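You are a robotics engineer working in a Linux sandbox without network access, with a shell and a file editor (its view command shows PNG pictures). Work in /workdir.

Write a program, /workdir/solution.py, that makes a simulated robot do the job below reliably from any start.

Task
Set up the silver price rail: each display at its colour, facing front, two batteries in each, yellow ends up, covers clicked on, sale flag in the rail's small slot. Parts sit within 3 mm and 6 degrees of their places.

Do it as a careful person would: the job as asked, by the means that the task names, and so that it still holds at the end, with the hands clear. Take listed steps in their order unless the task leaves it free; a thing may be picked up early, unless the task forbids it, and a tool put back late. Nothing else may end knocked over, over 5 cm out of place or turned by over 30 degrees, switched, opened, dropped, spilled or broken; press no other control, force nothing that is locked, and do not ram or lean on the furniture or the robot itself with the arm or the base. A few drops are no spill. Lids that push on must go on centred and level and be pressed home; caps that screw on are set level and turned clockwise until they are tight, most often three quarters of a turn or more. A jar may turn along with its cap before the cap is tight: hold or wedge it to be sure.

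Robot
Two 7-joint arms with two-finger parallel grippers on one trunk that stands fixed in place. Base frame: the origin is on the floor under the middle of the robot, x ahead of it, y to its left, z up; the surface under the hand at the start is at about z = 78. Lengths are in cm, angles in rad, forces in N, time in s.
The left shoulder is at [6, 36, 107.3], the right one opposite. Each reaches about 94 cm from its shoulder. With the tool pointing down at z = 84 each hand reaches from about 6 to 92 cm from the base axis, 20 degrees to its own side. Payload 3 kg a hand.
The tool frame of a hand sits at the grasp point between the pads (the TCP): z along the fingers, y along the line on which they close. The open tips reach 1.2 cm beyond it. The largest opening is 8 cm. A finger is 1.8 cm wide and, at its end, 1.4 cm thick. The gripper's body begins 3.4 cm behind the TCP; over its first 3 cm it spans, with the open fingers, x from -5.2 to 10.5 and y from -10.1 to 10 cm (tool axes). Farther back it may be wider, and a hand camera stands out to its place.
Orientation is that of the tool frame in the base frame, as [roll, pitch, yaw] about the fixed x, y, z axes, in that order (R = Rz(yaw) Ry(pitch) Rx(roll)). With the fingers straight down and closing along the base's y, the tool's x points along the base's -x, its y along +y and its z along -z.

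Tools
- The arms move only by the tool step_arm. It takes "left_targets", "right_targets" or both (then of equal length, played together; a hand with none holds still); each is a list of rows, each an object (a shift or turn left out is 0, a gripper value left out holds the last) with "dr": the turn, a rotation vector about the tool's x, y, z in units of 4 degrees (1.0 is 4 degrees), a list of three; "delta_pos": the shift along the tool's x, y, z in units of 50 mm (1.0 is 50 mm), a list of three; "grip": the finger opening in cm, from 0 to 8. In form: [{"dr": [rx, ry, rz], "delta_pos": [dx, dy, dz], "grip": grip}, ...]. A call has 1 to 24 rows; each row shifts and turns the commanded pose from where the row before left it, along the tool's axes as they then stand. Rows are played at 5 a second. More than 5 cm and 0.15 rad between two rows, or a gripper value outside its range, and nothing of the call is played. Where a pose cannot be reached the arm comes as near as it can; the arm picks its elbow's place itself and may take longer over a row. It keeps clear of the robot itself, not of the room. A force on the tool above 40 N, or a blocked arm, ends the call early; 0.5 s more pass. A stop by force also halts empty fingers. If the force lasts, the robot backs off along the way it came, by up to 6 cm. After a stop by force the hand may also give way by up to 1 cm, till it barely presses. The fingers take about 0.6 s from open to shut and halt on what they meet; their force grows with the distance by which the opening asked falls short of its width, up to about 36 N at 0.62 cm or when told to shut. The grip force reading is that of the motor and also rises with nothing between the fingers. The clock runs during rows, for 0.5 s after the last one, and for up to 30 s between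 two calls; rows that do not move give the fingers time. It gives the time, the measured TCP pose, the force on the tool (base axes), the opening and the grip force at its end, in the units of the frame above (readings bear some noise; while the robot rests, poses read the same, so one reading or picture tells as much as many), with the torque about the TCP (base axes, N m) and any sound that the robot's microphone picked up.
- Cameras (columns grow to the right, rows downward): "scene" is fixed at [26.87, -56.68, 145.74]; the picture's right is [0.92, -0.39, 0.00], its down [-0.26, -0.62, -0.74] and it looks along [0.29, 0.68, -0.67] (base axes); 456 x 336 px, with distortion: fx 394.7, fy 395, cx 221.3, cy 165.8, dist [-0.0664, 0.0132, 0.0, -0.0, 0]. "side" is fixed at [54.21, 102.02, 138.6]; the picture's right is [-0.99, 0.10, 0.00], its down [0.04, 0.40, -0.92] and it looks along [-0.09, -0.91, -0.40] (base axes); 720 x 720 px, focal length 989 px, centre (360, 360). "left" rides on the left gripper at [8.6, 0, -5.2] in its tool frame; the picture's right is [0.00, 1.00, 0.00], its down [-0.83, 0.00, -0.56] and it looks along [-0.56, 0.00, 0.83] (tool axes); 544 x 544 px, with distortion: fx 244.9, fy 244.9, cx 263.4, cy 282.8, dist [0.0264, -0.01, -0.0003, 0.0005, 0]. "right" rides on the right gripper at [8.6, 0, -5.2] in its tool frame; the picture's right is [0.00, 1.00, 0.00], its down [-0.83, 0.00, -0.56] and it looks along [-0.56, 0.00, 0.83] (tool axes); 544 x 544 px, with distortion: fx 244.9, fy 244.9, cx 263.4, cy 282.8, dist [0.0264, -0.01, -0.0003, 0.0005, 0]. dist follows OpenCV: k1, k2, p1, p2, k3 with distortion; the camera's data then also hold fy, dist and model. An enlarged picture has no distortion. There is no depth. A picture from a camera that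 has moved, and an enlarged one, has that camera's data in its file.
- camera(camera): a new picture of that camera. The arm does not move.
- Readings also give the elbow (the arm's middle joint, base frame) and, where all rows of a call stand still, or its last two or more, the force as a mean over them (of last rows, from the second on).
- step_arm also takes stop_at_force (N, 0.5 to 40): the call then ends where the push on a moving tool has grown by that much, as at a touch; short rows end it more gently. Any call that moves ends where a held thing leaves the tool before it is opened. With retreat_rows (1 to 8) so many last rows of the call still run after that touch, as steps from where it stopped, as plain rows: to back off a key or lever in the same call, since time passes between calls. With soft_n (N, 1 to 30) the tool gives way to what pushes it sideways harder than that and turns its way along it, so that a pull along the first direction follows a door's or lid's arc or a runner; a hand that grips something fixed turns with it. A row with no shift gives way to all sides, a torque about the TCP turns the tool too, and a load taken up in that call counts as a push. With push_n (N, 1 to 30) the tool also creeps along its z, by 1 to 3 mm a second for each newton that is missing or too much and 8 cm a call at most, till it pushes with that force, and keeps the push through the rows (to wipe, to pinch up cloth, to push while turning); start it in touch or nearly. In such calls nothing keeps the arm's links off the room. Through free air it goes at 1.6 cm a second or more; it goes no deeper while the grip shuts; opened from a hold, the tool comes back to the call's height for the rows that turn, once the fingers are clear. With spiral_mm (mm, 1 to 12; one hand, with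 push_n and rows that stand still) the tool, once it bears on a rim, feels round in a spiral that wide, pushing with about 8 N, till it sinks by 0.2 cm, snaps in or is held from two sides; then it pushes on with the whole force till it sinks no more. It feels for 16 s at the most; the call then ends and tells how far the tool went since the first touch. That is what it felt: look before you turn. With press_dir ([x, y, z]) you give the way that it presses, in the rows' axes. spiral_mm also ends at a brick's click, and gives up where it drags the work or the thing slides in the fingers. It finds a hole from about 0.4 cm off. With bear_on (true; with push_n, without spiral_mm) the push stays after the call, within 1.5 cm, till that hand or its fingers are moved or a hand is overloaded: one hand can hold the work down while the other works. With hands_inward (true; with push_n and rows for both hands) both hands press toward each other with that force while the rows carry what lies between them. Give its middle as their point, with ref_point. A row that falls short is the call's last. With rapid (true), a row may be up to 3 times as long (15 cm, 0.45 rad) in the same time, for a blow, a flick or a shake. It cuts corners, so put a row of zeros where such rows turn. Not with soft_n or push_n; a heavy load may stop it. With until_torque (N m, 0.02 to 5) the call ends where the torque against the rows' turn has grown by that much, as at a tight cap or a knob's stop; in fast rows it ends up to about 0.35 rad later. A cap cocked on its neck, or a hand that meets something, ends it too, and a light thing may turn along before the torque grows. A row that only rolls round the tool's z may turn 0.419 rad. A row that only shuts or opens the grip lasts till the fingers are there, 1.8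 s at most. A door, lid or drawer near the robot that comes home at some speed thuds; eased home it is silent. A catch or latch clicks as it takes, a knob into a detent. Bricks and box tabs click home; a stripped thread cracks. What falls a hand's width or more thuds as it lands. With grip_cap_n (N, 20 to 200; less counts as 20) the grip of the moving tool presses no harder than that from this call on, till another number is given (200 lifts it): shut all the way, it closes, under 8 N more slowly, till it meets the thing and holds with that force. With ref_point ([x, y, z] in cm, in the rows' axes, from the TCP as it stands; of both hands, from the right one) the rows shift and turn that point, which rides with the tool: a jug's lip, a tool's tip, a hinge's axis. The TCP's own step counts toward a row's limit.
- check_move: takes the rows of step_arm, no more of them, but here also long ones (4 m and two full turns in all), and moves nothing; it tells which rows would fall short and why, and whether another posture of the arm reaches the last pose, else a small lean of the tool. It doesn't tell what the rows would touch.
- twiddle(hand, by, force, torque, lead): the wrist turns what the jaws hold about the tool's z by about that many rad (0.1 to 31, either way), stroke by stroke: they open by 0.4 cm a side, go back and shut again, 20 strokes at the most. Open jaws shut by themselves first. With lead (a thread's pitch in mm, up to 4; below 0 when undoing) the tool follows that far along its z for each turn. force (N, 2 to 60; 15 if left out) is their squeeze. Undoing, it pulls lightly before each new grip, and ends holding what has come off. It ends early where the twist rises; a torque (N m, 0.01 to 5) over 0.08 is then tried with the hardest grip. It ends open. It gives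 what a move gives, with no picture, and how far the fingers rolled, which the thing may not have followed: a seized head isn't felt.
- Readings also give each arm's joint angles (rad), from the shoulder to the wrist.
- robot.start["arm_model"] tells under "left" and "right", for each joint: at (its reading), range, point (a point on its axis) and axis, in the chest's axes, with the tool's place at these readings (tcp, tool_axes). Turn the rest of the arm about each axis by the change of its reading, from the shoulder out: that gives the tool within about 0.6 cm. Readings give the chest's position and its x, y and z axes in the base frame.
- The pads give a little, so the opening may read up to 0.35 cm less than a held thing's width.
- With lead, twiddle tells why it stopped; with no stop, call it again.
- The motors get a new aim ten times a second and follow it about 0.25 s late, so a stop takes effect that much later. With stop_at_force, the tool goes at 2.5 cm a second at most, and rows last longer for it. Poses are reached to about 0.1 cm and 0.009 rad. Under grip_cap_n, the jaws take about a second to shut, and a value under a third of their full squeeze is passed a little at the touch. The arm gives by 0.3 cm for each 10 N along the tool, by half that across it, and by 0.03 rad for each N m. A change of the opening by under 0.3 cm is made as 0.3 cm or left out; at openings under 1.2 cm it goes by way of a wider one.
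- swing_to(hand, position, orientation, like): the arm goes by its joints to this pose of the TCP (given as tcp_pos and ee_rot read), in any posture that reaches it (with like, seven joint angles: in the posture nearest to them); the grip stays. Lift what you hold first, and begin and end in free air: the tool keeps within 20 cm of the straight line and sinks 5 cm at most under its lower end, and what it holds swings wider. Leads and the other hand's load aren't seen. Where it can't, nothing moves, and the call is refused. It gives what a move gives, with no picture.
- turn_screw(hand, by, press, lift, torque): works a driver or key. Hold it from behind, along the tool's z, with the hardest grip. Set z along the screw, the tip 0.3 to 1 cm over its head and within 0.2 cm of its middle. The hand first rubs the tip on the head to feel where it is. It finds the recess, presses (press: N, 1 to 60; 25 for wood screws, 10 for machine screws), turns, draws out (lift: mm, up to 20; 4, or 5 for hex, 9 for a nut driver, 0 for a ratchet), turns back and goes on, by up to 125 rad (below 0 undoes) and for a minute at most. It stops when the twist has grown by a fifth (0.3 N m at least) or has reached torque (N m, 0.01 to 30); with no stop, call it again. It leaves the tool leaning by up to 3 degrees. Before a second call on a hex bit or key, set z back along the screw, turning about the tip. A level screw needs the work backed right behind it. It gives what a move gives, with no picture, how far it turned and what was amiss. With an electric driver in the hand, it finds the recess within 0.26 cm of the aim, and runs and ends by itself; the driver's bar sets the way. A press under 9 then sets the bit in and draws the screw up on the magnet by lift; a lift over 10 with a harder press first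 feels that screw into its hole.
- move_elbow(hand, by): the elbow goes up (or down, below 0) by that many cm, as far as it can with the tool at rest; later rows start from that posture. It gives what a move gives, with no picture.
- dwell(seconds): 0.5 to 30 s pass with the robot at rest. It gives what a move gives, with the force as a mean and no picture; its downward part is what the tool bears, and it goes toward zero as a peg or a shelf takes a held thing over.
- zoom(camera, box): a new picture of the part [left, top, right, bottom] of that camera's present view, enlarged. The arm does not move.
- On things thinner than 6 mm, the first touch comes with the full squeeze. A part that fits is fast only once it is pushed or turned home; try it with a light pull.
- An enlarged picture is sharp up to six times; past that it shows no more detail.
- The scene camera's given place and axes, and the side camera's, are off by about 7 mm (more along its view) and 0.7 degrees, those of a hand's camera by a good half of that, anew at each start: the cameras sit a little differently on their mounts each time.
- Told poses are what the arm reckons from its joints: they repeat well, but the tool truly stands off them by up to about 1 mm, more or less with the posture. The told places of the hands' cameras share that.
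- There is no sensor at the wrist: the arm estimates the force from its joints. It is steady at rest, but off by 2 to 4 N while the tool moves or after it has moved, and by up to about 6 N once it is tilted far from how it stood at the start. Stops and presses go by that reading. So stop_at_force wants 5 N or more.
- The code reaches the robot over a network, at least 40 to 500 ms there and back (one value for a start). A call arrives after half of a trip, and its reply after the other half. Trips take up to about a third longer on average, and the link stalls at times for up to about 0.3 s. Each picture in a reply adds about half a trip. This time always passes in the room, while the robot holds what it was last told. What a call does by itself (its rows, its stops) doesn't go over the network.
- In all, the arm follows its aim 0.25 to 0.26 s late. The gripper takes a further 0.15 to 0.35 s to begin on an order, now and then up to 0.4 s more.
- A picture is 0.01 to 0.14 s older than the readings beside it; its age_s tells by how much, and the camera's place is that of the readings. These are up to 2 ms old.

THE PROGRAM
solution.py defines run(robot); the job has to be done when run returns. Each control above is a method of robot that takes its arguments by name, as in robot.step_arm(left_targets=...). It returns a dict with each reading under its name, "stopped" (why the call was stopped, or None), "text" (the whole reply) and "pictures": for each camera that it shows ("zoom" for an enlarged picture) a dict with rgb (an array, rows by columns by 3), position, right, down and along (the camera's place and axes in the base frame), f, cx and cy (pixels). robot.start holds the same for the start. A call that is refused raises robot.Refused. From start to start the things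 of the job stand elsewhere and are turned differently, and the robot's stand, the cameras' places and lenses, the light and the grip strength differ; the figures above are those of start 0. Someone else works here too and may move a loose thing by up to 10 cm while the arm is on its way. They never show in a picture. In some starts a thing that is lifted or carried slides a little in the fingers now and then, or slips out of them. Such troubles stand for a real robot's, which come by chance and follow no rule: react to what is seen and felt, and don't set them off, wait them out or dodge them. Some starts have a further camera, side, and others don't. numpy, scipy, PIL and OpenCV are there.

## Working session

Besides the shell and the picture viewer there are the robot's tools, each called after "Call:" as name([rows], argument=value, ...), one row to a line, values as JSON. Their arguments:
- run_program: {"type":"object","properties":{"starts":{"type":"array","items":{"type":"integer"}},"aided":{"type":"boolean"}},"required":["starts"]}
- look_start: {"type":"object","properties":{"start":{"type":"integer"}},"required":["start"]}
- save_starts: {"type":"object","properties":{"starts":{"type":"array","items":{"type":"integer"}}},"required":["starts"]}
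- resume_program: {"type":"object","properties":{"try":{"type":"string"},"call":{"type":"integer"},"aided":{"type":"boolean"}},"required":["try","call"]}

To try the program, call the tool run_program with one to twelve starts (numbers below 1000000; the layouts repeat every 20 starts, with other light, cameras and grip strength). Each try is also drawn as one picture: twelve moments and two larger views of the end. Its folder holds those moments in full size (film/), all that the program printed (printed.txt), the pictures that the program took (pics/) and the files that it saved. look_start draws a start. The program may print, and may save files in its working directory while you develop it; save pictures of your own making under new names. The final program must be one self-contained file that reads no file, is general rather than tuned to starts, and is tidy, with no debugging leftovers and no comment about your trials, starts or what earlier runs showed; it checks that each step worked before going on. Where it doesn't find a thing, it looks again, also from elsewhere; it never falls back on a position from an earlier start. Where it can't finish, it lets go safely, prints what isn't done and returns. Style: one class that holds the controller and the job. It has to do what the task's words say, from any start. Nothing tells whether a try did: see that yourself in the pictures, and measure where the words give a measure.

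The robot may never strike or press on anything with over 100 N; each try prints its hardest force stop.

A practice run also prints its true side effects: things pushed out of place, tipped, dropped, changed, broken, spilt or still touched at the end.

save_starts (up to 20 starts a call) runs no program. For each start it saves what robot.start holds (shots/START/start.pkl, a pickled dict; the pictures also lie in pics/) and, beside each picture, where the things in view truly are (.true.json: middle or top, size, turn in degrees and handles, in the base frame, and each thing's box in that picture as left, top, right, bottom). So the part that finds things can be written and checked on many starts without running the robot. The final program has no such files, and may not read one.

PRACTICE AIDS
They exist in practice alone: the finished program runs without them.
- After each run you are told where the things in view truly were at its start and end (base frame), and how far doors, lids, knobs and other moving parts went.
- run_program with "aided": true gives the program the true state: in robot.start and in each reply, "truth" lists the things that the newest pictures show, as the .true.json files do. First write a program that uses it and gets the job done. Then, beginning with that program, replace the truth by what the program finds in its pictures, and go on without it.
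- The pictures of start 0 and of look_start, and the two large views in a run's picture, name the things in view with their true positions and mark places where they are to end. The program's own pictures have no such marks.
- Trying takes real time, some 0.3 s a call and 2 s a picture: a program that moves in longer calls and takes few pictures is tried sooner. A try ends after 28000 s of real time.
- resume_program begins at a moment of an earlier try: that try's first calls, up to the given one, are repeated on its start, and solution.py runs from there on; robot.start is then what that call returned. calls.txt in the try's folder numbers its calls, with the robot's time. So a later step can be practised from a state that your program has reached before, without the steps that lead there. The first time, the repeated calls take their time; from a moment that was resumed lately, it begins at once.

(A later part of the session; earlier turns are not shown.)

Call:
run_program(starts=[0,1,2,3,4,5,6,7,8,9,10,11], aided=true)

```text
start 0: the program ran to its end; ended at 1464 s after 629 calls; force stops 0; side effects: none; picture: runs/050_start0/film.png
truly, at the start (base frame, cm): price display middle [53.5, 4.1, 82.0], turned -90.0 degrees; battery middle [53.0, -16.0, 81.9], turned -90.0 degrees; battery middle [53.0, -20.5, 81.9], turned -90.0 degrees; price display middle [53.5, -7.3, 82.0], turned -90.0 degrees; battery middle [53.0, -25.0, 81.9], turned -90.0 degrees; battery middle [48.0, -16.0, 81.9], turned -90.0 degrees; price display middle [53.5, 15.5, 82.0], turned -90.0 degrees; battery middle [48.0, -20.5, 81.9], turned -90.0 degrees; battery middle [48.0, -25.0, 81.9], turned -90.0 degrees; sale flag middle [61.8, -23.5, 83.6],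 turned -90.0 degrees; battery cover middle [47.5, 4.1, 80.4], turned -90.0 degrees; battery cover middle [46.1, -10.5, 80.4], turned 142.0 degrees; battery cover middle [47.5, 15.5, 80.4], turned -90.0 degrees; delivery note middle [74.4, -20.0, 78.0], turned -95.0 degrees; parts board middle [55.2, -3.5, 79.6], turned -90.0 degrees; crumpled paper middle [73.1, -5.6, 79.6]
truly, at the end (base frame, cm): price display middle [62.6, 13.5, 84.4], turned -90.0 degrees; battery middle [62.6, 11.5, 86.6], turned -47.0 degrees; battery middle [62.6, 1.5, 86.6], turned -43.0 degrees; price display middle [62.6, 3.5, 84.4], turned -90.0 degrees; battery middle [62.6, -8.5, 86.6], turned -136.0 degrees; battery middle [62.6, 15.5, 86.6], turned -45.0 degrees; price display middle [62.6, -6.5, 84.4], turned -90.0 degrees; battery middle [62.6, 5.5, 86.6], turned -89.0 degrees; battery middle [62.6, -4.5, 86.6], turned -142.0 degrees; sale flag middle [61.7, -23.5, 83.6], turned -90.0 degrees; battery cover middle [53.6, 4.1, 79.6], turned -90.0 degrees; battery cover middle [62.6, -6.5, 88.2], turned 90.0 degrees; battery cover middle [51.5, 15.0, 80.5], turned -90.0 degrees
truly, parts that move: right bench drawer slides from 0 (shut) to 380 (open) mm: 0 at the start, 0 to 0 on the way, 0 at the end
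dL0- DROP@33 [-9. 13. 14.] refind@34 [-8.5 12.7  1.8] up1.0; dL1; dL0- DROP@79 [-5.  9. 14.] refind@80 [-6.4  7.3  1.9] up1.0; dL1; dL1; bR0- DROP@142 [ -9. -26.  12.] refind@143 [ -9.5 -26.1   1.1] up1.0; bR1; bR0- DROP@185 [-14. -26.  13.] refind@186 [ -8.8 -29.8  -2.3] up-0.0; bR0- DROP@206 [ -9. -22.  11.] refind@207 [ -9.5 -21.5   1.1] up1.0; bR1; bR1; bR0- DROP@271 [ -9. -14.  13.] refind@272 [ -8.9 -14.6   0.8] up1.0; bR1; bL1; bR1 pass@340 ok nofit bat M145 0.64 pass@353 ok; cR0- DROP@388 [-12. -10.  11.] refind@389 [-15.4 -10.9  -0.5] up1.0; cR1; cR0- DROP@432 [-15.   3.  10.] refind@433 [-9.4  3.1 -0.8] up-0.8; cL0- DROP@454 [-14.  14.  11.] refind@455 [-11.1  14.   -0.4] up-0.0; NOPLAN shove@469 [50.37  7.46]>[52.53  8.12] l z[ 0.  0. -1.] swing_to@541 swing_to@605 swing_to@615 refind@477 False up-0.8

GAVE UP cover a cover was lost
Stopped: The truth value of an array with more than one element is ambiguous. Use a.any() or a.all(). Not fitted: sale flag, cover, cover.
real 3181 cpu 360 pics 229

start 1: the program ran to its end; ended at 1131 s after 570 calls; force stops 0; side effects: none; picture: runs/050_start1/film.png
truly, at the start (base frame, cm): price display middle [53.5, 19.1, 82.0], turned -90.0 degrees; battery middle [53.0, -1.0, 81.9], turned -90.0 degrees; battery middle [53.0, -5.5, 81.9], turned -90.0 degrees; price display middle [53.5, 7.7, 82.0], turned -90.0 degrees; battery middle [53.0, -10.0, 81.9], turned -90.0 degrees; battery middle [48.0, -1.0, 81.9], turned -90.0 degrees; price display middle [53.5, 30.5, 82.0], turned -90.0 degrees; battery middle [48.0, -5.5, 81.9], turned -90.0 degrees; battery middle [48.0, -10.0, 81.9], turned -90.0 degrees; sale flag middle [61.8, -8.5, 83.6], turned -90.0 degrees; battery cover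 middle [47.5, 19.1, 80.4], turned -90.0 degrees; battery cover middle [47.5, 7.7, 80.4], turned -90.0 degrees; battery cover middle [46.0, 33.1, 80.4], turned 112.0 degrees; spray bottle trigger middle [89.8, 17.1, 100.5], turned to -0.0 degrees (shut 0.0, open 20.0); delivery note middle [74.4, -5.0, 78.0], turned -95.0 degrees; crumpled paper middle [73.1, 9.5, 79.6]
truly, at the end (base frame, cm): price display middle [62.5, 28.5, 84.4], turned -90.0 degrees; battery middle [62.5, 26.5, 86.6], turned -90.0 degrees; battery middle [62.5, 16.5, 86.6], turned -35.0 degrees; price display middle [62.5, 18.5, 84.4], turned -90.0 degrees; battery middle [62.5, 6.6, 86.6], turned -43.0 degrees; battery middle [62.5, 30.6, 86.6], turned 0.0 degrees; price display middle [62.5, 8.5, 84.4], turned -90.0 degrees; battery middle [62.5, 20.5, 86.6], turned 0.0 degrees; battery middle [62.5, 10.6, 86.6], turned 11.0 degrees; sale flag middle [62.5, 1.0, 85.8], turned -90.0 degrees; battery cover middle [62.5, 18.5, 88.2], turned -90.0 degrees; battery cover middle [62.5, 8.5, 88.2], turned -90.0 degrees; battery cover middle [62.5, 28.5, 88.2], turned 90.0 degrees
truly, parts that move: spray bottle trigger turns from 0 (shut) to 20 (open) degrees: -0 at the start, -0 to -0 on the way, -0 at the end; right bench drawer slides from 0 (shut) to 380 (open) mm: 0 at the start, 0 to 0 on the way, 0 at the end
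dL0- DROP@34 [-9. 14. 11.] refind@35 [-6.5 14.5 -0.2] up-0.0; dL0- DROP@55 [-9. -8. 13.] refind@56 [-9.1 -8.3  1.2] up1.0; dL1; dL1; dL0- NOPLAN shove@110 [55.74 24.39]>[55.76 27.89] l z[ 0.3  -0.   -0.96] refind@116 [-6.4 14.8 -0.3] up0.0; dL0- NOPLAN shove@128 [55.78 24.67]>[55.8  27.47] l z[ 0.3  -0.   -0.96] refind@136 [-6.5 17.4 -0.3] up-0.0; dL1 pass@157 ok pass@170 ok; bL1; bL0- DROP@225 [ -9. -17.  13.] refind@226 [-12.9 -19.1   1. ] up-0.0; bL0- DROP@247 [ -7. -16.  13.] refind@248 [ -8.6 -18.8   2.7] up1.0; bL1; bL1; bL1; bL1; bR1 pass@354 ok; cR0- DROP@390 [-15.  -8.  10.] refind@391 [-14.6  -8.1  -0.4] up1.0; cL1; cL1; cL0- DROP@466 [-8. 14. 11.] refind@467 [-16.1  14.6  -0.4] up-1.0; cL1 pass@488 ok; sL0- DROP@533 [  0. -24.  18.] refind@534 [ -0.4 -24.4   2.9] up1.0; sL1; The price rail is set up.
real 2842 cpu 276 pics 191

start 2: the program ran to its end; ended at 886 s after 419 calls; force stops 0; side effects: none; picture: runs/050_start2/film.png
truly, at the start (base frame, cm): price display middle [43.5, 9.1, 82.0], turned -90.0 degrees; battery middle [43.0, -11.0, 81.9], turned -90.0 degrees; battery middle [43.0, -15.5, 81.9], turned -90.0 degrees; price display middle [43.5, -2.3, 82.0], turned -90.0 degrees; battery middle [43.0, -20.0, 81.9], turned -90.0 degrees; battery middle [38.0, -11.0, 81.9], turned -90.0 degrees; price display middle [43.5, 20.5, 82.0], turned -90.0 degrees; battery middle [38.0, -15.5, 81.9], turned -90.0 degrees; battery middle [38.0, -20.0, 81.9], turned -90.0 degrees; sale flag middle [51.8, -18.5, 83.6], turned -90.0 degrees; battery cover middle [35.8, 8.6, 80.4], turned -117.0 degrees; battery cover middle [37.5, -2.3, 80.4], turned -90.0 degrees; battery cover middle [37.8, 21.4, 80.4], turned -105.0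 degrees; crumpled paper middle [63.1, -0.5, 79.6]; price rail middle [52.5, 6.0, 80.9], turned -90.0 degrees; parts board middle [45.3, 1.5, 79.6], turned -90.0 degrees
truly, at the end (base frame, cm): price display middle [52.5, 18.5, 84.4], turned -90.0 degrees; battery middle [46.2, -3.6, 81.6], turned -77.0 degrees; battery middle [52.5, 6.5, 86.6], turned -35.0 degrees; price display middle [52.5, 8.5, 84.4], turned -90.0 degrees; battery middle [52.5, -3.6, 86.6], turned -134.0 degrees; battery middle [52.5, 20.5, 86.6], turned -90.0 degrees; price display middle [52.5, -1.5, 84.4], turned -90.0 degrees; battery middle [52.5, 10.5, 86.6], turned -82.0 degrees; battery middle [52.5, 0.5, 86.6], turned -45.0 degrees; sale flag middle [51.7, -18.5, 83.6], turned -90.0 degrees; battery cover middle [35.8, 8.6, 80.4], turned -117.0 degrees; battery cover middle [37.5, -2.3, 80.4], turned -90.0 degrees; battery cover middle [37.8, 21.4, 80.4], turned -105.0 degrees
truly, parts that move: spray bottle trigger turns from 0 (shut) to 20 (open) degrees: -0 at the start, -0 to -0 on the way, -0 at the end; right bench drawer slides from 0 (shut) to 380 (open) mm: 0 at the start, 0 to 0 on the way, 0 at the end
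dL0- DROP@32 [-9. 15. 11.] refind@33 [-9.  14.4  1. ] up1.0; dL1; dL0- DROP@77 [-9.  3. 12.] refind@78 [-9.  3.  1.] up1.0; dR1; dR1; bR0- DROP@140 [ -9. -26.  10.] refind@141 [ -9.5 -26.    1.1] up1.0; bR1; bR1; bR0- DROP@202 [ -7. -14.  13.] refind@203 [ -8.  -16.5   2.6] up1.0; bR0- DROP@236 [-13. -17.  13.] refind@237 [-14.  -20.4   2.7] up1.0; bR1; bR1; bR0- NOPLAN refind@289 [ -9.5 -17.    1.1] up1.0; bR1; bR0- DROP@330 [-5. -8. 13.] refind@331 [-6.2 -9.7  0.8] up1.0; bR0- NOPLAN refind@343 [-6.3 -9.7  0.9] up1.0; bR0- NOPLAN refind@355 [-6.3 -9.7  0.8] up1.0; bR0- NOPLAN refind@367 [-6.3 -9.7  0.8] up1.0; bR0- NOPLAN refind@379 [-6.2 -9.7  0.8] up1.0; bR0- NOPLAN refind@391 [-6.3 -9.7  0.8] up1.0; bR0- NOPLAN refind@405 [-6.3 -9.7  0.8] up1.0; 
GAVE UP battery 8 tries
Stopped: The truth value of an array with more than one element is ambiguous. Use a.any() or a.all(). Not fitted: sale flag, battery, cover, cover, cover.
real 2134 cpu 258 pics 165

start 3: the program ran to its end; ended at 1131 s after 565 calls; force stops 0; side effects: none; picture: runs/050_start3/film.png
truly, at the start (base frame, cm): price display middle [48.5, 4.1, 82.0], turned -90.0 degrees; battery middle [48.0, -16.0, 81.9], turned -90.0 degrees; battery middle [48.0, -20.5, 81.9], turned -90.0 degrees; price display middle [48.5, -7.3, 82.0], turned -90.0 degrees; battery middle [48.0, -25.0, 81.9], turned -90.0 degrees; battery middle [43.0, -16.0, 81.9], turned -90.0 degrees; price display middle [48.5, 15.5, 82.0], turned -90.0 degrees; battery middle [43.0, -20.5, 81.9], turned -90.0 degrees; battery middle [43.0, -25.0, 81.9], turned -90.0 degrees; sale flag middle [56.8, -23.5, 83.6], turned -90.0 degrees; battery cover middle [44.1, 1.8, 80.4], turned 104.0 degrees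; battery cover middle [44.2, -9.9, 80.4], turned 87.0 degrees; battery cover middle [42.5, 15.5, 80.4], turned -90.0 degrees; spray bottle trigger middle [84.8, 2.0, 100.5], turned to -0.0 degrees (shut 0.0, open 20.0); delivery note middle [69.4, -20.0, 78.0], turned -95.0 degrees; crumpled paper middle [68.1, -5.6, 79.6]
truly, at the end (base frame, cm): price display middle [57.5, 13.5, 84.4], turned -90.0 degrees; battery middle [57.5, 11.5, 86.6], turned -45.0 degrees; battery middle [57.5, 1.5, 86.6], turned 143.0 degrees; price display middle [57.5, 3.4, 84.4], turned -90.0 degrees; battery middle [57.6, -8.5, 86.6], turned -90.0 degrees; battery middle [57.5, 15.6, 86.6], turned 76.0 degrees; price display middle [57.5, -6.5, 84.4], turned -90.0 degrees; battery middle [57.5, 5.4, 86.6], turned -45.0 degrees; battery middle [57.5, -4.5, 86.6], turned -90.0 degrees; sale flag middle [57.5, -14.0, 85.8], turned -90.0 degrees; battery cover middle [57.5, 3.4, 88.2], turned 90.0 degrees; battery cover middle [57.5, -6.5, 88.2], turned 90.0 degrees; battery cover middle [57.5, 13.5, 88.2], turned -90.0 degrees
truly, parts that move: spray bottle trigger turns from 0 (shut) to 20 (open) degrees: -0 at the start, -0 to -0 on the way, -0 at the end; right bench drawer slides from 0 (shut) to 380 (open) mm: 0 at the start, 0 to 0 on the way, 0 at the end
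dL0- DROP@33 [-8.  9. 14.] refind@34 [-8.2 11.6  1.9] up1.0; dL1; dL0- DROP@78 [-9.  3. 14.] refind@79 [-9.   3.1  1.1] up1.0; dR1; dR0- SLIP@120 z88.25 refind@121 [-9.1 -8.4  1.1] up1.0; dR1; bR1; bR1; bR0- SLIP@200 z86.63 refind@201 [ -9.5 -21.5   1.1] up1.0; bR1; bR1; bR1; bR0- DROP@282 [-11.  -7.  13.] refind@283 [-8.5 -8.5 -1. ] up-0.0; bL1 pass@302 ok; cL1; cL0- DROP@362 [-6.  2. 11.] refind@363 [-9.3  0.8 -0.4] up-0.0; cL0- DROP@384 [-11.  14.  11.] refind@385 [-5.8 14.2 -0.4] up-0.0; cL1 pass@406 ok pass@419 ok; cL0- NOPLAN shove@447 [51.6   9.28]>[51.51 12.78] l z[ 0.3   0.   -0.96] refind@455 [-5.7 17.3 -0.4] up-0.0; cL1 pass@474 ok pass@487 ok; sR0- DROP@526 [ -1. -25.  20.] refind@527 [ -0.9 -24.5   2.7] up1.0; sR1; The price rail is set up.
real 2826 cpu 249 pics 192

start 4: the program ran to its end; ended at 1118 s after 536 calls; force stops 0; side effects: none; picture: runs/050_start4/film.png
truly, at the start (base frame, cm): price display middle [53.5, 9.1, 82.0], turned -90.0 degrees; battery middle [53.0, -11.0, 81.9], turned -90.0 degrees; battery middle [53.0, -15.5, 81.9], turned -90.0 degrees; price display middle [53.5, -2.3, 82.0], turned -90.0 degrees; battery middle [53.0, -20.0, 81.9], turned -90.0 degrees; battery middle [48.0, -11.0, 81.9], turned -90.0 degrees; price display middle [53.5, 20.5, 82.0], turned -90.0 degrees; battery middle [48.0, -15.5, 81.9], turned -90.0 degrees; battery middle [48.0, -20.0, 81.9], turned -90.0 degrees; sale flag middle [61.8, -18.5, 83.6], turned -90.0 degrees; battery cover middle [47.5, 9.1, 80.4], turned -90.0 degrees; battery cover middle [47.5, -2.3, 80.4], turned -90.0 degrees; battery cover middle [46.3, 18.7, 80.4], turned 44.0 degrees; parts board middle [55.3, 1.5, 79.6], turned -90.0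 degrees; price rail middle [62.5, 6.0, 80.9], turned -90.0 degrees; delivery note middle [74.4, -15.0, 78.0], turned -95.0 degrees
truly, at the end (base frame, cm): price display middle [62.5, 18.5, 84.4], turned -90.0 degrees; battery middle [62.5, 16.4, 86.6], turned -79.0 degrees; battery middle [62.6, 6.5, 86.6], turned -101.0 degrees; price display middle [62.5, 8.5, 84.4], turned -90.0 degrees; battery middle [62.4, -3.5, 86.6], turned -45.0 degrees; battery middle [62.6, 20.4, 86.6], turned -45.0 degrees; price display middle [62.5, -1.5, 84.4], turned -90.0 degrees; battery middle [62.5, 10.5, 86.6], turned -170.0 degrees; battery middle [62.4, 0.5, 86.6], turned -45.0 degrees; sale flag middle [62.5, -9.0, 85.8], turned -90.0 degrees; battery cover middle [62.5, 8.5, 88.2], turned -90.0 degrees; battery cover middle [62.5, -1.5, 88.2], turned -90.0 degrees; battery cover middle [62.5, 18.5, 88.2], turned 90.0 degrees
truly, parts that move: right bench drawer slides from 0 (shut) to 380 (open) mm: 0 at the start, 0 to 0 on the way, 0 at the end
dR1; dL1; dL0- DROP@78 [-9. -8. 14.] refind@79 [-9.  -8.4  1. ] up1.0; dL1; bL1; bL1; bR0- SLIP@162 z86.06 refind@163 [ -9.6 -21.5   1.1] up1.0; bR1; bR0- DROP@208 [-13. -17.  13.] refind@209 [-12.6 -21.4   0.9] up0.0; bL0- DROP@234 [-7. -9. 13.] refind@235 [-10.6 -11.3  -1. ] up0.0; bL1; bR1 pass@275 ok; bL0- SLIP@316 z99.74 pass@314 FAILED refind@317 [-7.2 -8.5 -1.1] up-0.0; bR1 pass@338 ok pass@351 ok; cR0- DROP@386 [-10.  -8.  11.] refind@387 [-12.   -8.3  -0.4] up1.0; cR1; cR1; cL1; sR0- DROP@485 [  1. -19.  20.] refind@486 [ -5.3 -22.5   0.2] up0.2; sR1 pass@508 ok; The price rail is set up.
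real 2780 cpu 218 pics 178

start 5: the program ran to its end; ended at 674 s after 258 calls; force stops 0; side effects: none; picture: runs/050_start5/film.png
truly, at the start (base frame, cm): price display middle [48.5, 19.1, 82.0], turned -90.0 degrees; battery middle [48.0, -1.0, 81.9], turned -90.0 degrees; battery middle [48.0, -5.5, 81.9], turned -90.0 degrees; price display middle [48.5, 7.7, 82.0], turned -90.0 degrees; battery middle [48.0, -10.0, 81.9], turned -90.0 degrees; battery middle [43.0, -1.0, 81.9], turned -90.0 degrees; price display middle [48.5, 30.5, 82.0], turned -90.0 degrees; battery middle [43.0, -5.5, 81.9], turned -90.0 degrees; battery middle [43.0, -10.0, 81.9], turned -90.0 degrees; sale flag middle [56.8, -8.5, 83.6], turned -90.0 degrees; battery cover middle [42.5, 19.1, 80.4], turned -90.0 degrees; battery cover middle [42.5, 7.7, 80.4], turned -90.0 degrees; battery cover middle [42.5, 30.5, 80.4], turned -90.0 degrees; parts board middle [50.3, 11.5, 79.6], turned -90.0 degrees; price rail middle [57.5, 16.0, 80.9], turned -90.0 degrees; crumpled paper middle [68.1, 9.5, 79.6]
truly, at the end (base frame, cm): price display middle [57.5, 28.5, 84.4], turned -90.0 degrees; battery middle [48.0, -1.0, 81.9], turned -90.0 degrees; battery middle [48.0, -5.5, 81.9], turned -90.0 degrees; price display middle [46.6, 7.6, 80.9], turned -89.0 degrees; battery middle [48.0, -10.0, 81.9], turned -90.0 degrees; battery middle [43.0, -1.0, 81.9], turned -90.0 degrees; price display middle [57.5, 8.5, 84.4], turned -90.0 degrees; battery middle [43.0, -5.5, 81.9], turned -90.0 degrees; battery middle [43.0, -10.0, 81.9], turned -90.0 degrees; sale flag middle [56.8, -8.5, 83.6], turned -90.0 degrees; battery cover middle [42.5, 19.1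, 80.4], turned -90.0 degrees; battery cover middle [42.3, 7.7, 80.4], turned -90.0 degrees; battery cover middle [42.5, 30.5, 80.4], turned -90.0 degrees
truly, parts that move: right bench drawer slides from 0 (shut) to 380 (open) mm: 0 at the start, 0 to 0 on the way, 0 at the end
dL1; dL0- DROP@55 [-7.  7. 14.] refind@56 [-7.8  4.9  1.8] up1.0; dL1; dL0- DROP@96 [-9. -8. 14.] refind@97 [-10.9  -8.3  -0.1] up0.4; dL0- NOPLAN shove@109 [46.61 15.39]>[46.59 12.59] l z[ 0.  0. -1.] refind@116 [-10.9  -8.4  -0. ] up0.4; dL0- NOPLAN shove@140 [46.57 15.34]>[46.57 12.54] l z[ 0.  0. -1.] refind@147 [-10.9  -8.4  -0.1] up0.4; dL0- NOPLAN shove@159 [46.55 15.34]>[46.55 12.54] l z[ 0.  0. -1.] refind@166 [-10.9  -8.4  -0. ] up0.4; dL0- NOPLAN shove@178 [46.55 15.33]>[46.55 12.53] l z[ 0.  0. -1.] refind@185 [-10.9  -8.4  -0.1] up0.4; dL0- NOPLAN shove@199 [46.56 15.32]>[46.56 12.52] l z[ 0.  0. -1.] refind@206 [-10.9  -8.4  -0. ] up0.4; dL0- NOPLAN shove@218 [46.55 15.32]>[46.55 12.52] l z[ 0.  0. -1.] refind@225 [-10.9  -8.4  -0. ] up0.4; dL0- NOPLAN shove@237 [46.53 15.32]>[46.53 12.52] l z[ 0.  0. -1.] refind@244 [-10.9  -8.4  -0. ] up0.4; 
GAVE UP display 8 tries
Stopped: 8 tries. Not fitted: display, sale flag, battery, battery, battery, battery, battery, battery, cover, cover, cover.
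real 1628 cpu 269 pics 90

start 6: the program ran to its end; ended at 1237 s after 673 calls; force stops 2, the hardest at 40 N; side effects: none; picture: runs/050_start6/film.png
truly, at the start (base frame, cm): price display middle [48.5, 19.1, 82.0], turned -90.0 degrees; battery middle [48.0, -1.0, 81.9], turned -90.0 degrees; battery middle [48.0, -5.5, 81.9], turned -90.0 degrees; price display middle [48.5, 7.7, 82.0], turned -90.0 degrees; battery middle [48.0, -10.0, 81.9], turned -90.0 degrees; battery middle [43.0, -1.0, 81.9], turned -90.0 degrees; price display middle [48.5, 30.5, 82.0], turned -90.0 degrees; battery middle [43.0, -5.5, 81.9], turned -90.0 degrees; battery middle [43.0, -10.0, 81.9], turned -90.0 degrees; sale flag middle [56.8, -8.5, 83.6], turned -90.0 degrees; battery cover middle [40.9, 21.1, 80.4], turned -26.0 degrees; battery cover middle [43.1, 6.1, 80.4], turned -108.0 degrees; battery cover middle [42.5, 30.5, 80.4], turned -90.0 degrees; parts board middle [50.3, 11.5, 79.6], turned -90.0 degrees; price rail middle [57.5, 16.0, 80.9], turned -90.0 degrees; crumpled paper middle [68.1, 9.5, 79.6]
truly, at the end (base frame, cm): price display middle [57.5, 28.5, 84.4], turned -90.0 degrees; battery middle [57.4, 26.5, 86.6], turned 79.0 degrees; battery middle [57.4, 16.5, 86.6], turned -45.0 degrees; price display middle [57.5, 18.5, 84.4], turned -90.0 degrees; battery middle [57.5, 6.5, 86.6], turned -45.0 degrees; battery middle [57.5, 30.5, 86.6], turned -45.0 degrees; price display middle [57.5, 8.5, 84.4], turned -90.0 degrees; battery middle [57.5, 20.4, 86.6], turned -45.0 degrees; battery middle [57.5, 10.4, 86.6], turned -46.0 degrees; sale flag middle [57.5, 1.0, 85.8], turned -90.0 degrees; battery cover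 middle [57.5, 18.5, 88.2], turned -90.0 degrees; battery cover middle [57.5, 8.5, 88.2], turned -90.0 degrees; battery cover middle [57.5, 28.5, 88.2], turned -90.0 degrees
truly, parts that move: right bench drawer slides from 0 (shut) to 380 (open) mm: 0 at the start, 0 to 0 on the way, 0 at the end
dL1; dL1; dL0- DROP@76 [-9. -8. 14.] refind@77 [-9.1 -8.2  1. ] up1.0; dL1; bL1; bL1; bL1; bL1; bL0- DROP@200 [ -8. -13.  13.] refind@201 [ -9.7 -12.4  -1. ] up-0.0; bL1; bL0- NOPLAN shove@234 [49.08  6.07]>[47.39  6.1 ] l z[ 0.  0. -1.] refind@242 [-10.7 -13.   -1. ] up-0.0; bL1 pass@261 ok pass@274 ok; cL1; cL0- DROP@338 [-10.   4.  11.] refind@339 [-18.3   0.4  -0.8] up0.9 ERR[  0.05   0.06  -0.1    2.04  19.46 160.  ]; cL0- DROP@372 [-4. 13. 11.] refind@373 [-5.6 12.9 -0.6] up1.0; cL14- refind@488 [-18.3   0.5  -0.8] up-0.9; cL0- STOP@505  stop); the commanded pose is now the measured one nograsp@505 refind@506 [-18.3   0.5  -0.8] up-0.9; cL0- nograsp@525 LIMIT@527 (row 3: the arm would meet the other arm LIMIT@528 (row 1: the arm would meet the other arm LIMIT@529 (row 4: the arm would meet the other arm STOP@529  stop); the commanded pose is now the measured one LIMIT@531 (row 1: the arm would meet the other arm LIMIT@532 (row 1: the arm would meet the other arm LIMIT@534 (row 1: the arm would meet the other arm LIMIT@535 (row 1: the arm would meet the other arm LIMIT@537 (row 1: the arm would meet the other arm LIMIT@538 (row 1: the arm would meet the other arm LIMIT@540 (row 1: the arm would meet the other arm LIMIT@541 (row 1: the arm would meet the other arm LIMIT@543 (row 1: the arm would meet the other arm LIMIT@544 (row 1: the arm would meet the other arm refind@526 [-18.3   0.5  -0.9] up-0.9; cL1 pass@554 ok; cL0- NOPLAN shove@586 [51.04 22.94]>[51.52 28.52]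 l z[ 0.3   0.   -0.96] refind@594 [-5.5 18.  -0.6] up1.0; cL1; sL0- DROP@638 [ -1. -25.  18.] refind@639 [ -0.9 -24.6   2.6] up1.0; sL1; The price rail is set up.
real 3113 cpu 290 pics 234

start 7: the program ran to its end; ended at 1796 s after 817 calls; force stops 0; side effects: none; picture: runs/050_start7/film.png
truly, at the start (base frame, cm): price display middle [63.5, 4.1, 82.0], turned -90.0 degrees; battery middle [63.0, -16.0, 81.9], turned -90.0 degrees; battery middle [63.0, -20.5, 81.9], turned -90.0 degrees; price display middle [63.5, -7.3, 82.0], turned -90.0 degrees; battery middle [63.0, -25.0, 81.9], turned -90.0 degrees; battery middle [58.0, -16.0, 81.9], turned -90.0 degrees; price display middle [63.5, 15.5, 82.0], turned -90.0 degrees; battery middle [58.0, -20.5, 81.9], turned -90.0 degrees; battery middle [58.0, -25.0, 81.9], turned -90.0 degrees; sale flag middle [71.8, -23.5, 83.6], turned -90.0 degrees; battery cover middle [57.5, 4.1, 80.4], turned -90.0 degrees; battery cover middle [58.0, -10.0, 80.4], turned 84.0 degrees; battery cover middle [57.5, 15.5, 80.4], turned -90.0 degrees; parts board middle [65.3, -3.5, 79.6], turned -90.0 degrees; price rail middle [72.5, 1.0, 80.9], turned -90.0 degrees
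truly, at the end (base frame, cm): price display middle [72.5, 13.5, 84.4], turned -90.0 degrees; battery middle [72.6, 11.5, 86.6], turned -91.0 degrees; battery middle [72.5, 1.5, 86.6], turned -78.0 degrees; price display middle [72.5, 3.5, 84.4], turned -90.0 degrees; battery middle [72.6, -8.5, 86.6], turned -90.0 degrees; battery middle [72.5, 15.6, 86.6], turned -45.0 degrees; price display middle [72.5, -6.5, 84.4], turned -90.0 degrees; battery middle [72.5, 5.5, 86.6], turned -12.0 degrees; battery middle [72.5, -4.5, 86.6], turned -90.0 degrees; sale flag middle [71.6, -23.5, 83.6], turned -90.0 degrees; battery cover middle [72.5, 3.5, 88.2], turned -90.0 degrees; battery cover middle [72.5, -6.5, 88.2], turned 90.0 degrees; battery cover middle [63.5, 15.6, 79.9], turned -90.0 degrees
truly, parts that move: right bench drawer slides from 0 (shut) to 380 (open) mm: 0 at the start, 0 to 0 on the way, 0 at the end
dR0- DROP@33 [-7.  6. 14.] refind@34 [-11.7  15.5   0.5] up-0.0; dR1; dL1; dL1 pass@98 ok pass@111 ok; bR0- DROP@153 [ -8. -24.  13.] refind@154 [ -9.1 -25.4   2.3] up1.0; bR1; bR1; bR0- DROP@217 [ -5. -13.  13.] refind@218 [ -6.5 -15.5   0.5] up1.0; bR1; bR0- DROP@258 [-15. -22.  12.] refind@259 [-15.3 -21.6   1.8] up0.9; bL1; bL1; bL1; cR1; cR1; cL0- DROP@398 [-8. 13. 11.] refind@399 [-10.3  13.8  -0.6] up1.0; cL0- NOPLAN shove@411 [59.88 18.12]>[64.7  18.01] l z[ 0.  0. -1.] refind@417 [-9.  13.9 -1. ] up1.0; cL0- NOPLAN shove@429 [65.86 18.2 ]>[62.62 18.66] l z[ 0.3   0.   -0.96] refind@435 [-9.1 14.  -1.1] up1.0; cL0- NOPLAN shove@447 [63.36  8.97]>[63.43 13.17] l z[ 0.  0. -1.] refind@453 [-9.1 14.5 -1.4] up1.0; cL0- NOPLAN shove@603 [61.13 12.16]>[64.37 11.71] l z[ 0.  0. -1.] refind@609 [-9.  14.4 -1.4] up1.0; cL0- NOPLAN shove@761 [65.96 12.16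]>[61.66 11.94] l z[ 0.3   0.   -0.96] refind@767 [-9.2 14.3 -1.1] up0.9; cL0- NOPLAN shove@779 [63.37 21.32]>[63.38 18.52] l z[ 0.  0. -1.] refind@785 [-9.1 14.3 -1.2] up0.9; cL0- NOPLAN shove@797 [63.44  9.35]>[63.44 12.85] l z[ 0.  0. -1.] refind@803 [-9.  14.4 -1.1] up0.9; 
GAVE UP cover 8 tries
Stopped: The truth value of an array with more than one element is ambiguous. Use a.any() or a.all(). Not fitted: sale flag, cover.
real 3787 cpu 507 pics 300

start 8: the program ran to its end; ended at 997 s after 550 calls; force stops 0; side effects: none; picture: runs/050_start8/film.png
truly, at the start (base frame, cm): price display middle [53.5, 14.1, 82.0], turned -90.0 degrees; battery middle [53.0, -6.0, 81.9], turned -90.0 degrees; battery middle [53.0, -10.5, 81.9], turned -90.0 degrees; price display middle [53.5, 2.7, 82.0], turned -90.0 degrees; battery middle [53.0, -15.0, 81.9], turned -90.0 degrees; battery middle [48.0, -6.0, 81.9], turned -90.0 degrees; price display middle [53.5, 25.5, 82.0], turned -90.0 degrees; battery middle [48.0, -10.5, 81.9], turned -90.0 degrees; battery middle [48.0, -15.0, 81.9], turned -90.0 degrees; sale flag middle [61.8, -13.5, 83.6], turned -90.0 degrees; battery cover middle [47.5, 14.1, 80.4], turned -90.0 degrees; battery cover middle [47.5, 2.7, 80.4], turned -90.0 degrees; battery cover middle [47.8, 28.0, 80.4], turned 79.0 degrees; price rail middle [62.5, 11.0, 80.9], turned -90.0 degrees; spray bottle trigger middle [89.8, 12.1, 100.5], turned to -0.0 degrees (shut 0.0, open 20.0); delivery note middle [74.4, -10.0, 78.0], turned -95.0 degrees
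truly, at the end (base frame, cm): price display middle [62.5, 23.5, 84.4], turned -90.0 degrees; battery middle [62.5, 21.5, 86.6], turned 33.0 degrees; battery middle [62.5, 11.5, 86.6], turned -44.0 degrees; price display middle [62.5, 13.4, 84.4], turned -90.0 degrees; battery middle [62.5, 1.6, 86.6], turned -45.0 degrees; battery middle [62.5, 25.5, 86.6], turned -36.0 degrees; price display middle [62.5, 3.5, 84.4], turned -90.0 degrees; battery middle [62.6, 15.5, 86.6], turned -57.0 degrees; battery middle [62.5, 5.6, 86.6], turned -96.0 degrees; sale flag middle [62.5, -4.0, 85.8], turned 90.0 degrees; battery cover middle [62.5, 13.4, 88.2], turned -90.0 degrees; battery cover middle [62.5, 3.5, 88.2], turned -90.0 degrees; battery cover middle [62.5, 23.5, 88.2], turned 90.0 degrees
truly, parts that move: spray bottle trigger turns from 0 (shut) to 20 (open) degrees: -0 at the start, -0 to -0 on the way, -0 at the end; right bench drawer slides from 0 (shut) to 380 (open) mm: 0 at the start, 0 to 0 on the way, 0 at the end
dL1; dL1; dL1; bL1; bR0- DROP@124 [-14. -26.   9.] refind@125 [-14.4 -26.    0.9] up1.0; bR1; bR1; bR0- DROP@189 [-15. -21.  12.] refind@190 [-14.9 -21.9   1.7] up0.9; bL1 slid 0.7; bL0- DROP@237 [-7. -9. 13.] refind@238 [-6.2 -7.9 -1. ] up-0.0; bL0- DROP@259 [-13. -14.  13.] refind@260 [-14.1 -15.6   2.5] up1.0; bL1; bL1 pass@302 ok pass@318 ok pass@331 ok; cL1; cL0- DROP@391 [-14.   3.  11.] refind@392 [-13.4   3.1  -0.5] up1.0; cL1; cL0- DROP@442 [-10.  15.  11.] refind@443 [-11.6  15.7  -0.5] up1.0; cL1; sR0- DROP@488 [ -0. -22.  20.] refind@489 [ -5.6 -21.4  -0.1] up0.2; sR1 pass@509 ok pass@522 ok; The price rail is set up.
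real 2634 cpu 206 pics 181

start 9: the program ran to its end; ended at 754 s after 437 calls; force stops 0; side effects: none; picture: runs/050_start9/film.png
truly, at the start (base frame, cm): price display middle [58.5, 4.1, 82.0], turned -90.0 degrees; battery middle [58.0, -16.0, 81.9], turned -90.0 degrees; battery middle [58.0, -20.5, 81.9], turned -90.0 degrees; price display middle [58.5, -7.3, 82.0], turned -90.0 degrees; battery middle [58.0, -25.0, 81.9], turned -90.0 degrees; battery middle [53.0, -16.0, 81.9], turned -90.0 degrees; price display middle [58.5, 15.5, 82.0], turned -90.0 degrees; battery middle [53.0, -20.5, 81.9], turned -90.0 degrees; battery middle [53.0, -25.0, 81.9], turned -90.0 degrees; sale flag middle [66.8, -23.5, 83.6], turned -90.0 degrees; battery cover middle [52.5, 4.1, 80.4], turned -90.0 degrees; battery cover middle [52.5, -7.3, 80.4], turned -90.0 degrees; battery cover middle [51.0, 16.1, 80.4], turned 151.0 degrees; parts board middle [60.2, -3.5, 79.6], turned -90.0 degrees; price rail middle [67.5, 1.0, 80.9], turned -90.0 degrees; delivery note middle [79.4, -20.0, 78.0], turned -95.0 degrees
truly, at the end (base frame, cm): price display middle [67.5, 13.5, 84.4], turned -90.0 degrees; battery middle [67.5, 11.5, 86.6], turned -90.0 degrees; battery middle [67.5, 1.5, 86.6], turned -90.0 degrees; price display middle [67.5, 3.5, 84.4], turned -90.0 degrees; battery middle [67.5, -8.5, 86.6], turned -90.0 degrees; battery middle [67.4, 15.5, 86.6], turned 146.0 degrees; price display middle [67.5, -6.5, 84.4], turned -90.0 degrees; battery middle [67.5, 5.5, 86.6], turned -90.0 degrees; battery middle [67.5, -4.5, 86.6], turned -90.0 degrees; sale flag middle [67.5, -14.0, 85.8], turned -90.0 degrees; battery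 cover middle [67.5, 3.5, 88.2], turned -90.0 degrees; battery cover middle [67.5, -6.5, 88.2], turned -90.0 degrees; battery cover middle [67.5, 13.5, 88.2], turned 90.0 degrees
truly, parts that move: right bench drawer slides from 0 (shut) to 380 (open) mm: 0 at the start, 0 to 0 on the way, 0 at the end
dR1; dL1; dL1; bR1; bR1; bR1; bR0- DROP@161 [-11. -15.  13.] refind@162 [-11.7 -17.2   2.5] up1.0; bR1; bL0- DROP@207 [-7. -9. 13.] refind@208 [ -7.6 -10.7   1. ] up1.0; bL1; bR0- DROP@248 [-14. -17.  10.] refind@249 [-14.3 -12.7   0.5] up-0.8; bL1 pass@270 ok; cL0- DROP@306 [-14.  -8.  11.] refind@307 [-13.   -7.7  -0.3] up1.0; cL1; cL1; cL1; sR0- DROP@402 [ -1. -24.  20.] refind@403 [ -0.  -24.3   2.7] up1.0; sR1; The price rail is set up.
real 1977 cpu 167 pics 148

start 10: the program ran to its end; ended at 1526 s after 784 calls; force stops 2, the hardest at 53 N; side effects: wj hood1 on the floor; picture: runs/050_start10/film.png
truly, at the start (base frame, cm): price display middle [48.5, 19.1, 82.0], turned -90.0 degrees; battery middle [48.0, -1.0, 81.9], turned -90.0 degrees; battery middle [48.0, -5.5, 81.9], turned -90.0 degrees; price display middle [48.5, 7.7, 82.0], turned -90.0 degrees; battery middle [48.0, -10.0, 81.9], turned -90.0 degrees; battery middle [43.0, -1.0, 81.9], turned -90.0 degrees; price display middle [48.5, 30.5, 82.0], turned -90.0 degrees; battery middle [43.0, -5.5, 81.9], turned -90.0 degrees; battery middle [43.0, -10.0, 81.9], turned -90.0 degrees; sale flag middle [56.8, -8.5, 83.6], turned -90.0 degrees; battery cover middle [42.5, 19.1, 80.4], turned -90.0 degrees; battery cover middle [42.5, 7.7, 80.4], turned -90.0 degrees; battery cover middle [41.4, 31.8, 80.4], turned 88.0 degrees; sample cup middle [74.0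, 30.5, 80.9], turned -90.0 degrees; price rail middle [57.5, 16.0, 80.9], turned -90.0 degrees; spray bottle trigger middle [84.8, 17.0, 100.5], turned to -0.0 degrees (shut 0.0, open 20.0)
truly, at the end (base frame, cm): 
truly, parts that move: spray bottle trigger turns from 0 (shut) to 20 (open) degrees: -0 at the start, -0 to -0 on the way, -0 at the end; right bench drawer slides from 0 (shut) to 380 (open) mm: 0 at the start, 0 to 0 on the way, 0 at the end
dL1; dL0- DROP@59 [-7.  6. 14.] refind@60 [-8.4  4.1  1.8] up1.0; dL1; dL1; bL0- DROP@121 [ -7. -21.  13.] refind@122 [ -8.4 -23.7   2.5] up1.0; bL1; bR0- SLIP@161 z86.28 refind@162 [-14.7 -26.    1.1] up1.0; bR1; bR1; bL0- DROP@227 [-10. -12.  13.] refind@228 [-11.2 -11.5  -1. ] up-0.0; bL1; bL0- DROP@269 [-11.  -9.  13.] refind@270 [-8.6 -7.6 -1.8] up-0.0; bL1 nofit bat M128 0.49 pass@291 ok; bL1 pass@326 ok pass@339 ok pass@352 ok; nofit cov M158 0.23 nograsp@380 swing_to@482 swing_to@506 refind@380 False up1.0

GAVE UP cover a cover was lost
cL0- DROP@524 [-15.   3.   9.] refind@525 [-12.9   2.8  -0.4] up-0.0; cL0- DROP@546 [-15.  15.  11.] refind@547 [-9.7 15.  -0.6] up-1.0; cL1- STOP@577  stop); the commanded pose is now the measured one STOP@579  stop); the commanded pose is now the measured one pass@566 ok slid 0.7 pass@579 ok refind@616 [0.  3.4 7.5] up1.0; cL1; cL0- NOPLAN shove@654 [50.39 27.94]>[46.67 27.19] l z[ 0.  0. -1.] refind@662 [-15.1   8.4  -0.5] up-1.0; cL1 pass@683 ok; sL0- DROP@722 [ -0. -18.  20.] refind@723 [ -4.8 -20.   -0.3] up0.2; sL1 pass@742 ok pass@755 ok; The price rail is set up.
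real 3604 cpu 370 pics 275

start 11: the program ran to its end; ended at 1130 s after 537 calls; force stops 0; side effects: none; picture: runs/050_start11/film.png
truly, at the start (base frame, cm): price display middle [43.5, 14.1, 82.0], turned -90.0 degrees; battery middle [43.0, -6.0, 81.9], turned -90.0 degrees; battery middle [43.0, -10.5, 81.9], turned -90.0 degrees; price display middle [43.5, 2.7, 82.0], turned -90.0 degrees; battery middle [43.0, -15.0, 81.9], turned -90.0 degrees; battery middle [38.0, -6.0, 81.9], turned -90.0 degrees; price display middle [43.5, 25.5, 82.0], turned -90.0 degrees; battery middle [38.0, -10.5, 81.9], turned -90.0 degrees; battery middle [38.0, -15.0, 81.9], turned -90.0 degrees; sale flag middle [51.8, -13.5, 83.6], turned -90.0 degrees; battery cover middle [37.5, 14.1, 80.4], turned -90.0 degrees; battery cover middle [37.5, 2.7, 80.4], turned -90.0 degrees; battery cover middle [37.5, 25.5, 80.4], turned -90.0 degrees; sample cup middle [69.0, 25.5, 80.9], turned -90.0 degrees; spray bottle trigger middle [79.8, 12.0, 100.5], turned to -0.0 degrees (shut 0.0, open 20.0); delivery note middle [64.4, -10.0, 78.0], turned -95.0 degrees
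truly, at the end (base frame, cm): price display middle [52.5, 23.5, 84.4], turned -90.0 degrees; battery middle [52.5, 21.4, 86.6], turned -86.0 degrees; battery middle [52.4, 11.5, 86.6], turned 11.0 degrees; price display middle [52.5, 13.5, 84.4], turned -90.0 degrees; battery middle [52.6, 1.5, 86.6], turned -44.0 degrees; battery middle [52.5, 25.5, 86.6], turned -46.0 degrees; price display middle [52.5, 3.5, 84.4], turned -90.0 degrees; battery middle [52.5, 15.6, 86.6], turned -1.0 degrees; battery middle [52.6, 5.5, 86.6], turned -45.0 degrees; sale flag middle [52.6, -4.0, 85.8], turned 90.0 degrees; battery cover middle [52.5, 13.5, 88.2], turned -90.0 degrees; battery cover middle [52.5, 3.5, 88.2], turned -90.0 degrees; battery cover middle [52.5, 23.5, 88.2], turned -90.0 degrees
truly, parts that move: spray bottle trigger turns from 0 (shut) to 20 (open) degrees: -0 at the start, -0 to -0 on the way, -0 at the end; right bench drawer slides from 0 (shut) to 380 (open) mm: 0 at the start, 0 to 0 on the way, 0 at the end
dL0- SLIP@31 z89.32 refind@32 [-9.1 14.5  1. ] up1.0; dL1; dL1; dL0- SLIP@95 z89.41 refind@96 [-9.1 -8.4  1. ] up1.0; dL1; bL1; bL1; bL0- DROP@177 [ -7. -16.  13.] refind@178 [ -8.5 -18.7   2.4] up1.0; bL0- SLIP@197 z88.59 refind@198 [ -8.5 -18.6   2.4] up1.0; bL1; bR0- DROP@238 [-14. -22.  11.] refind@239 [-14.9 -22.1   1.8] up0.9; bL1; bL1; bL1; cL0- DROP@355 [-15.  -8.  10.] refind@356 [-15.   -8.1  -0.6] up1.0; cL1; cL0- DROP@402 [-12.  14.  11.] refind@403 [-12.8  14.1  -0.6] up1.0; cL1; cL1; sL0- DROP@475 [  0. -16.  20.] refind@476 [ -5.9 -19.2  -0. ] up0.2; sL1 pass@495 ok pass@508 ok; The price rail is set up.
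real 2825 cpu 244 pics 190
```

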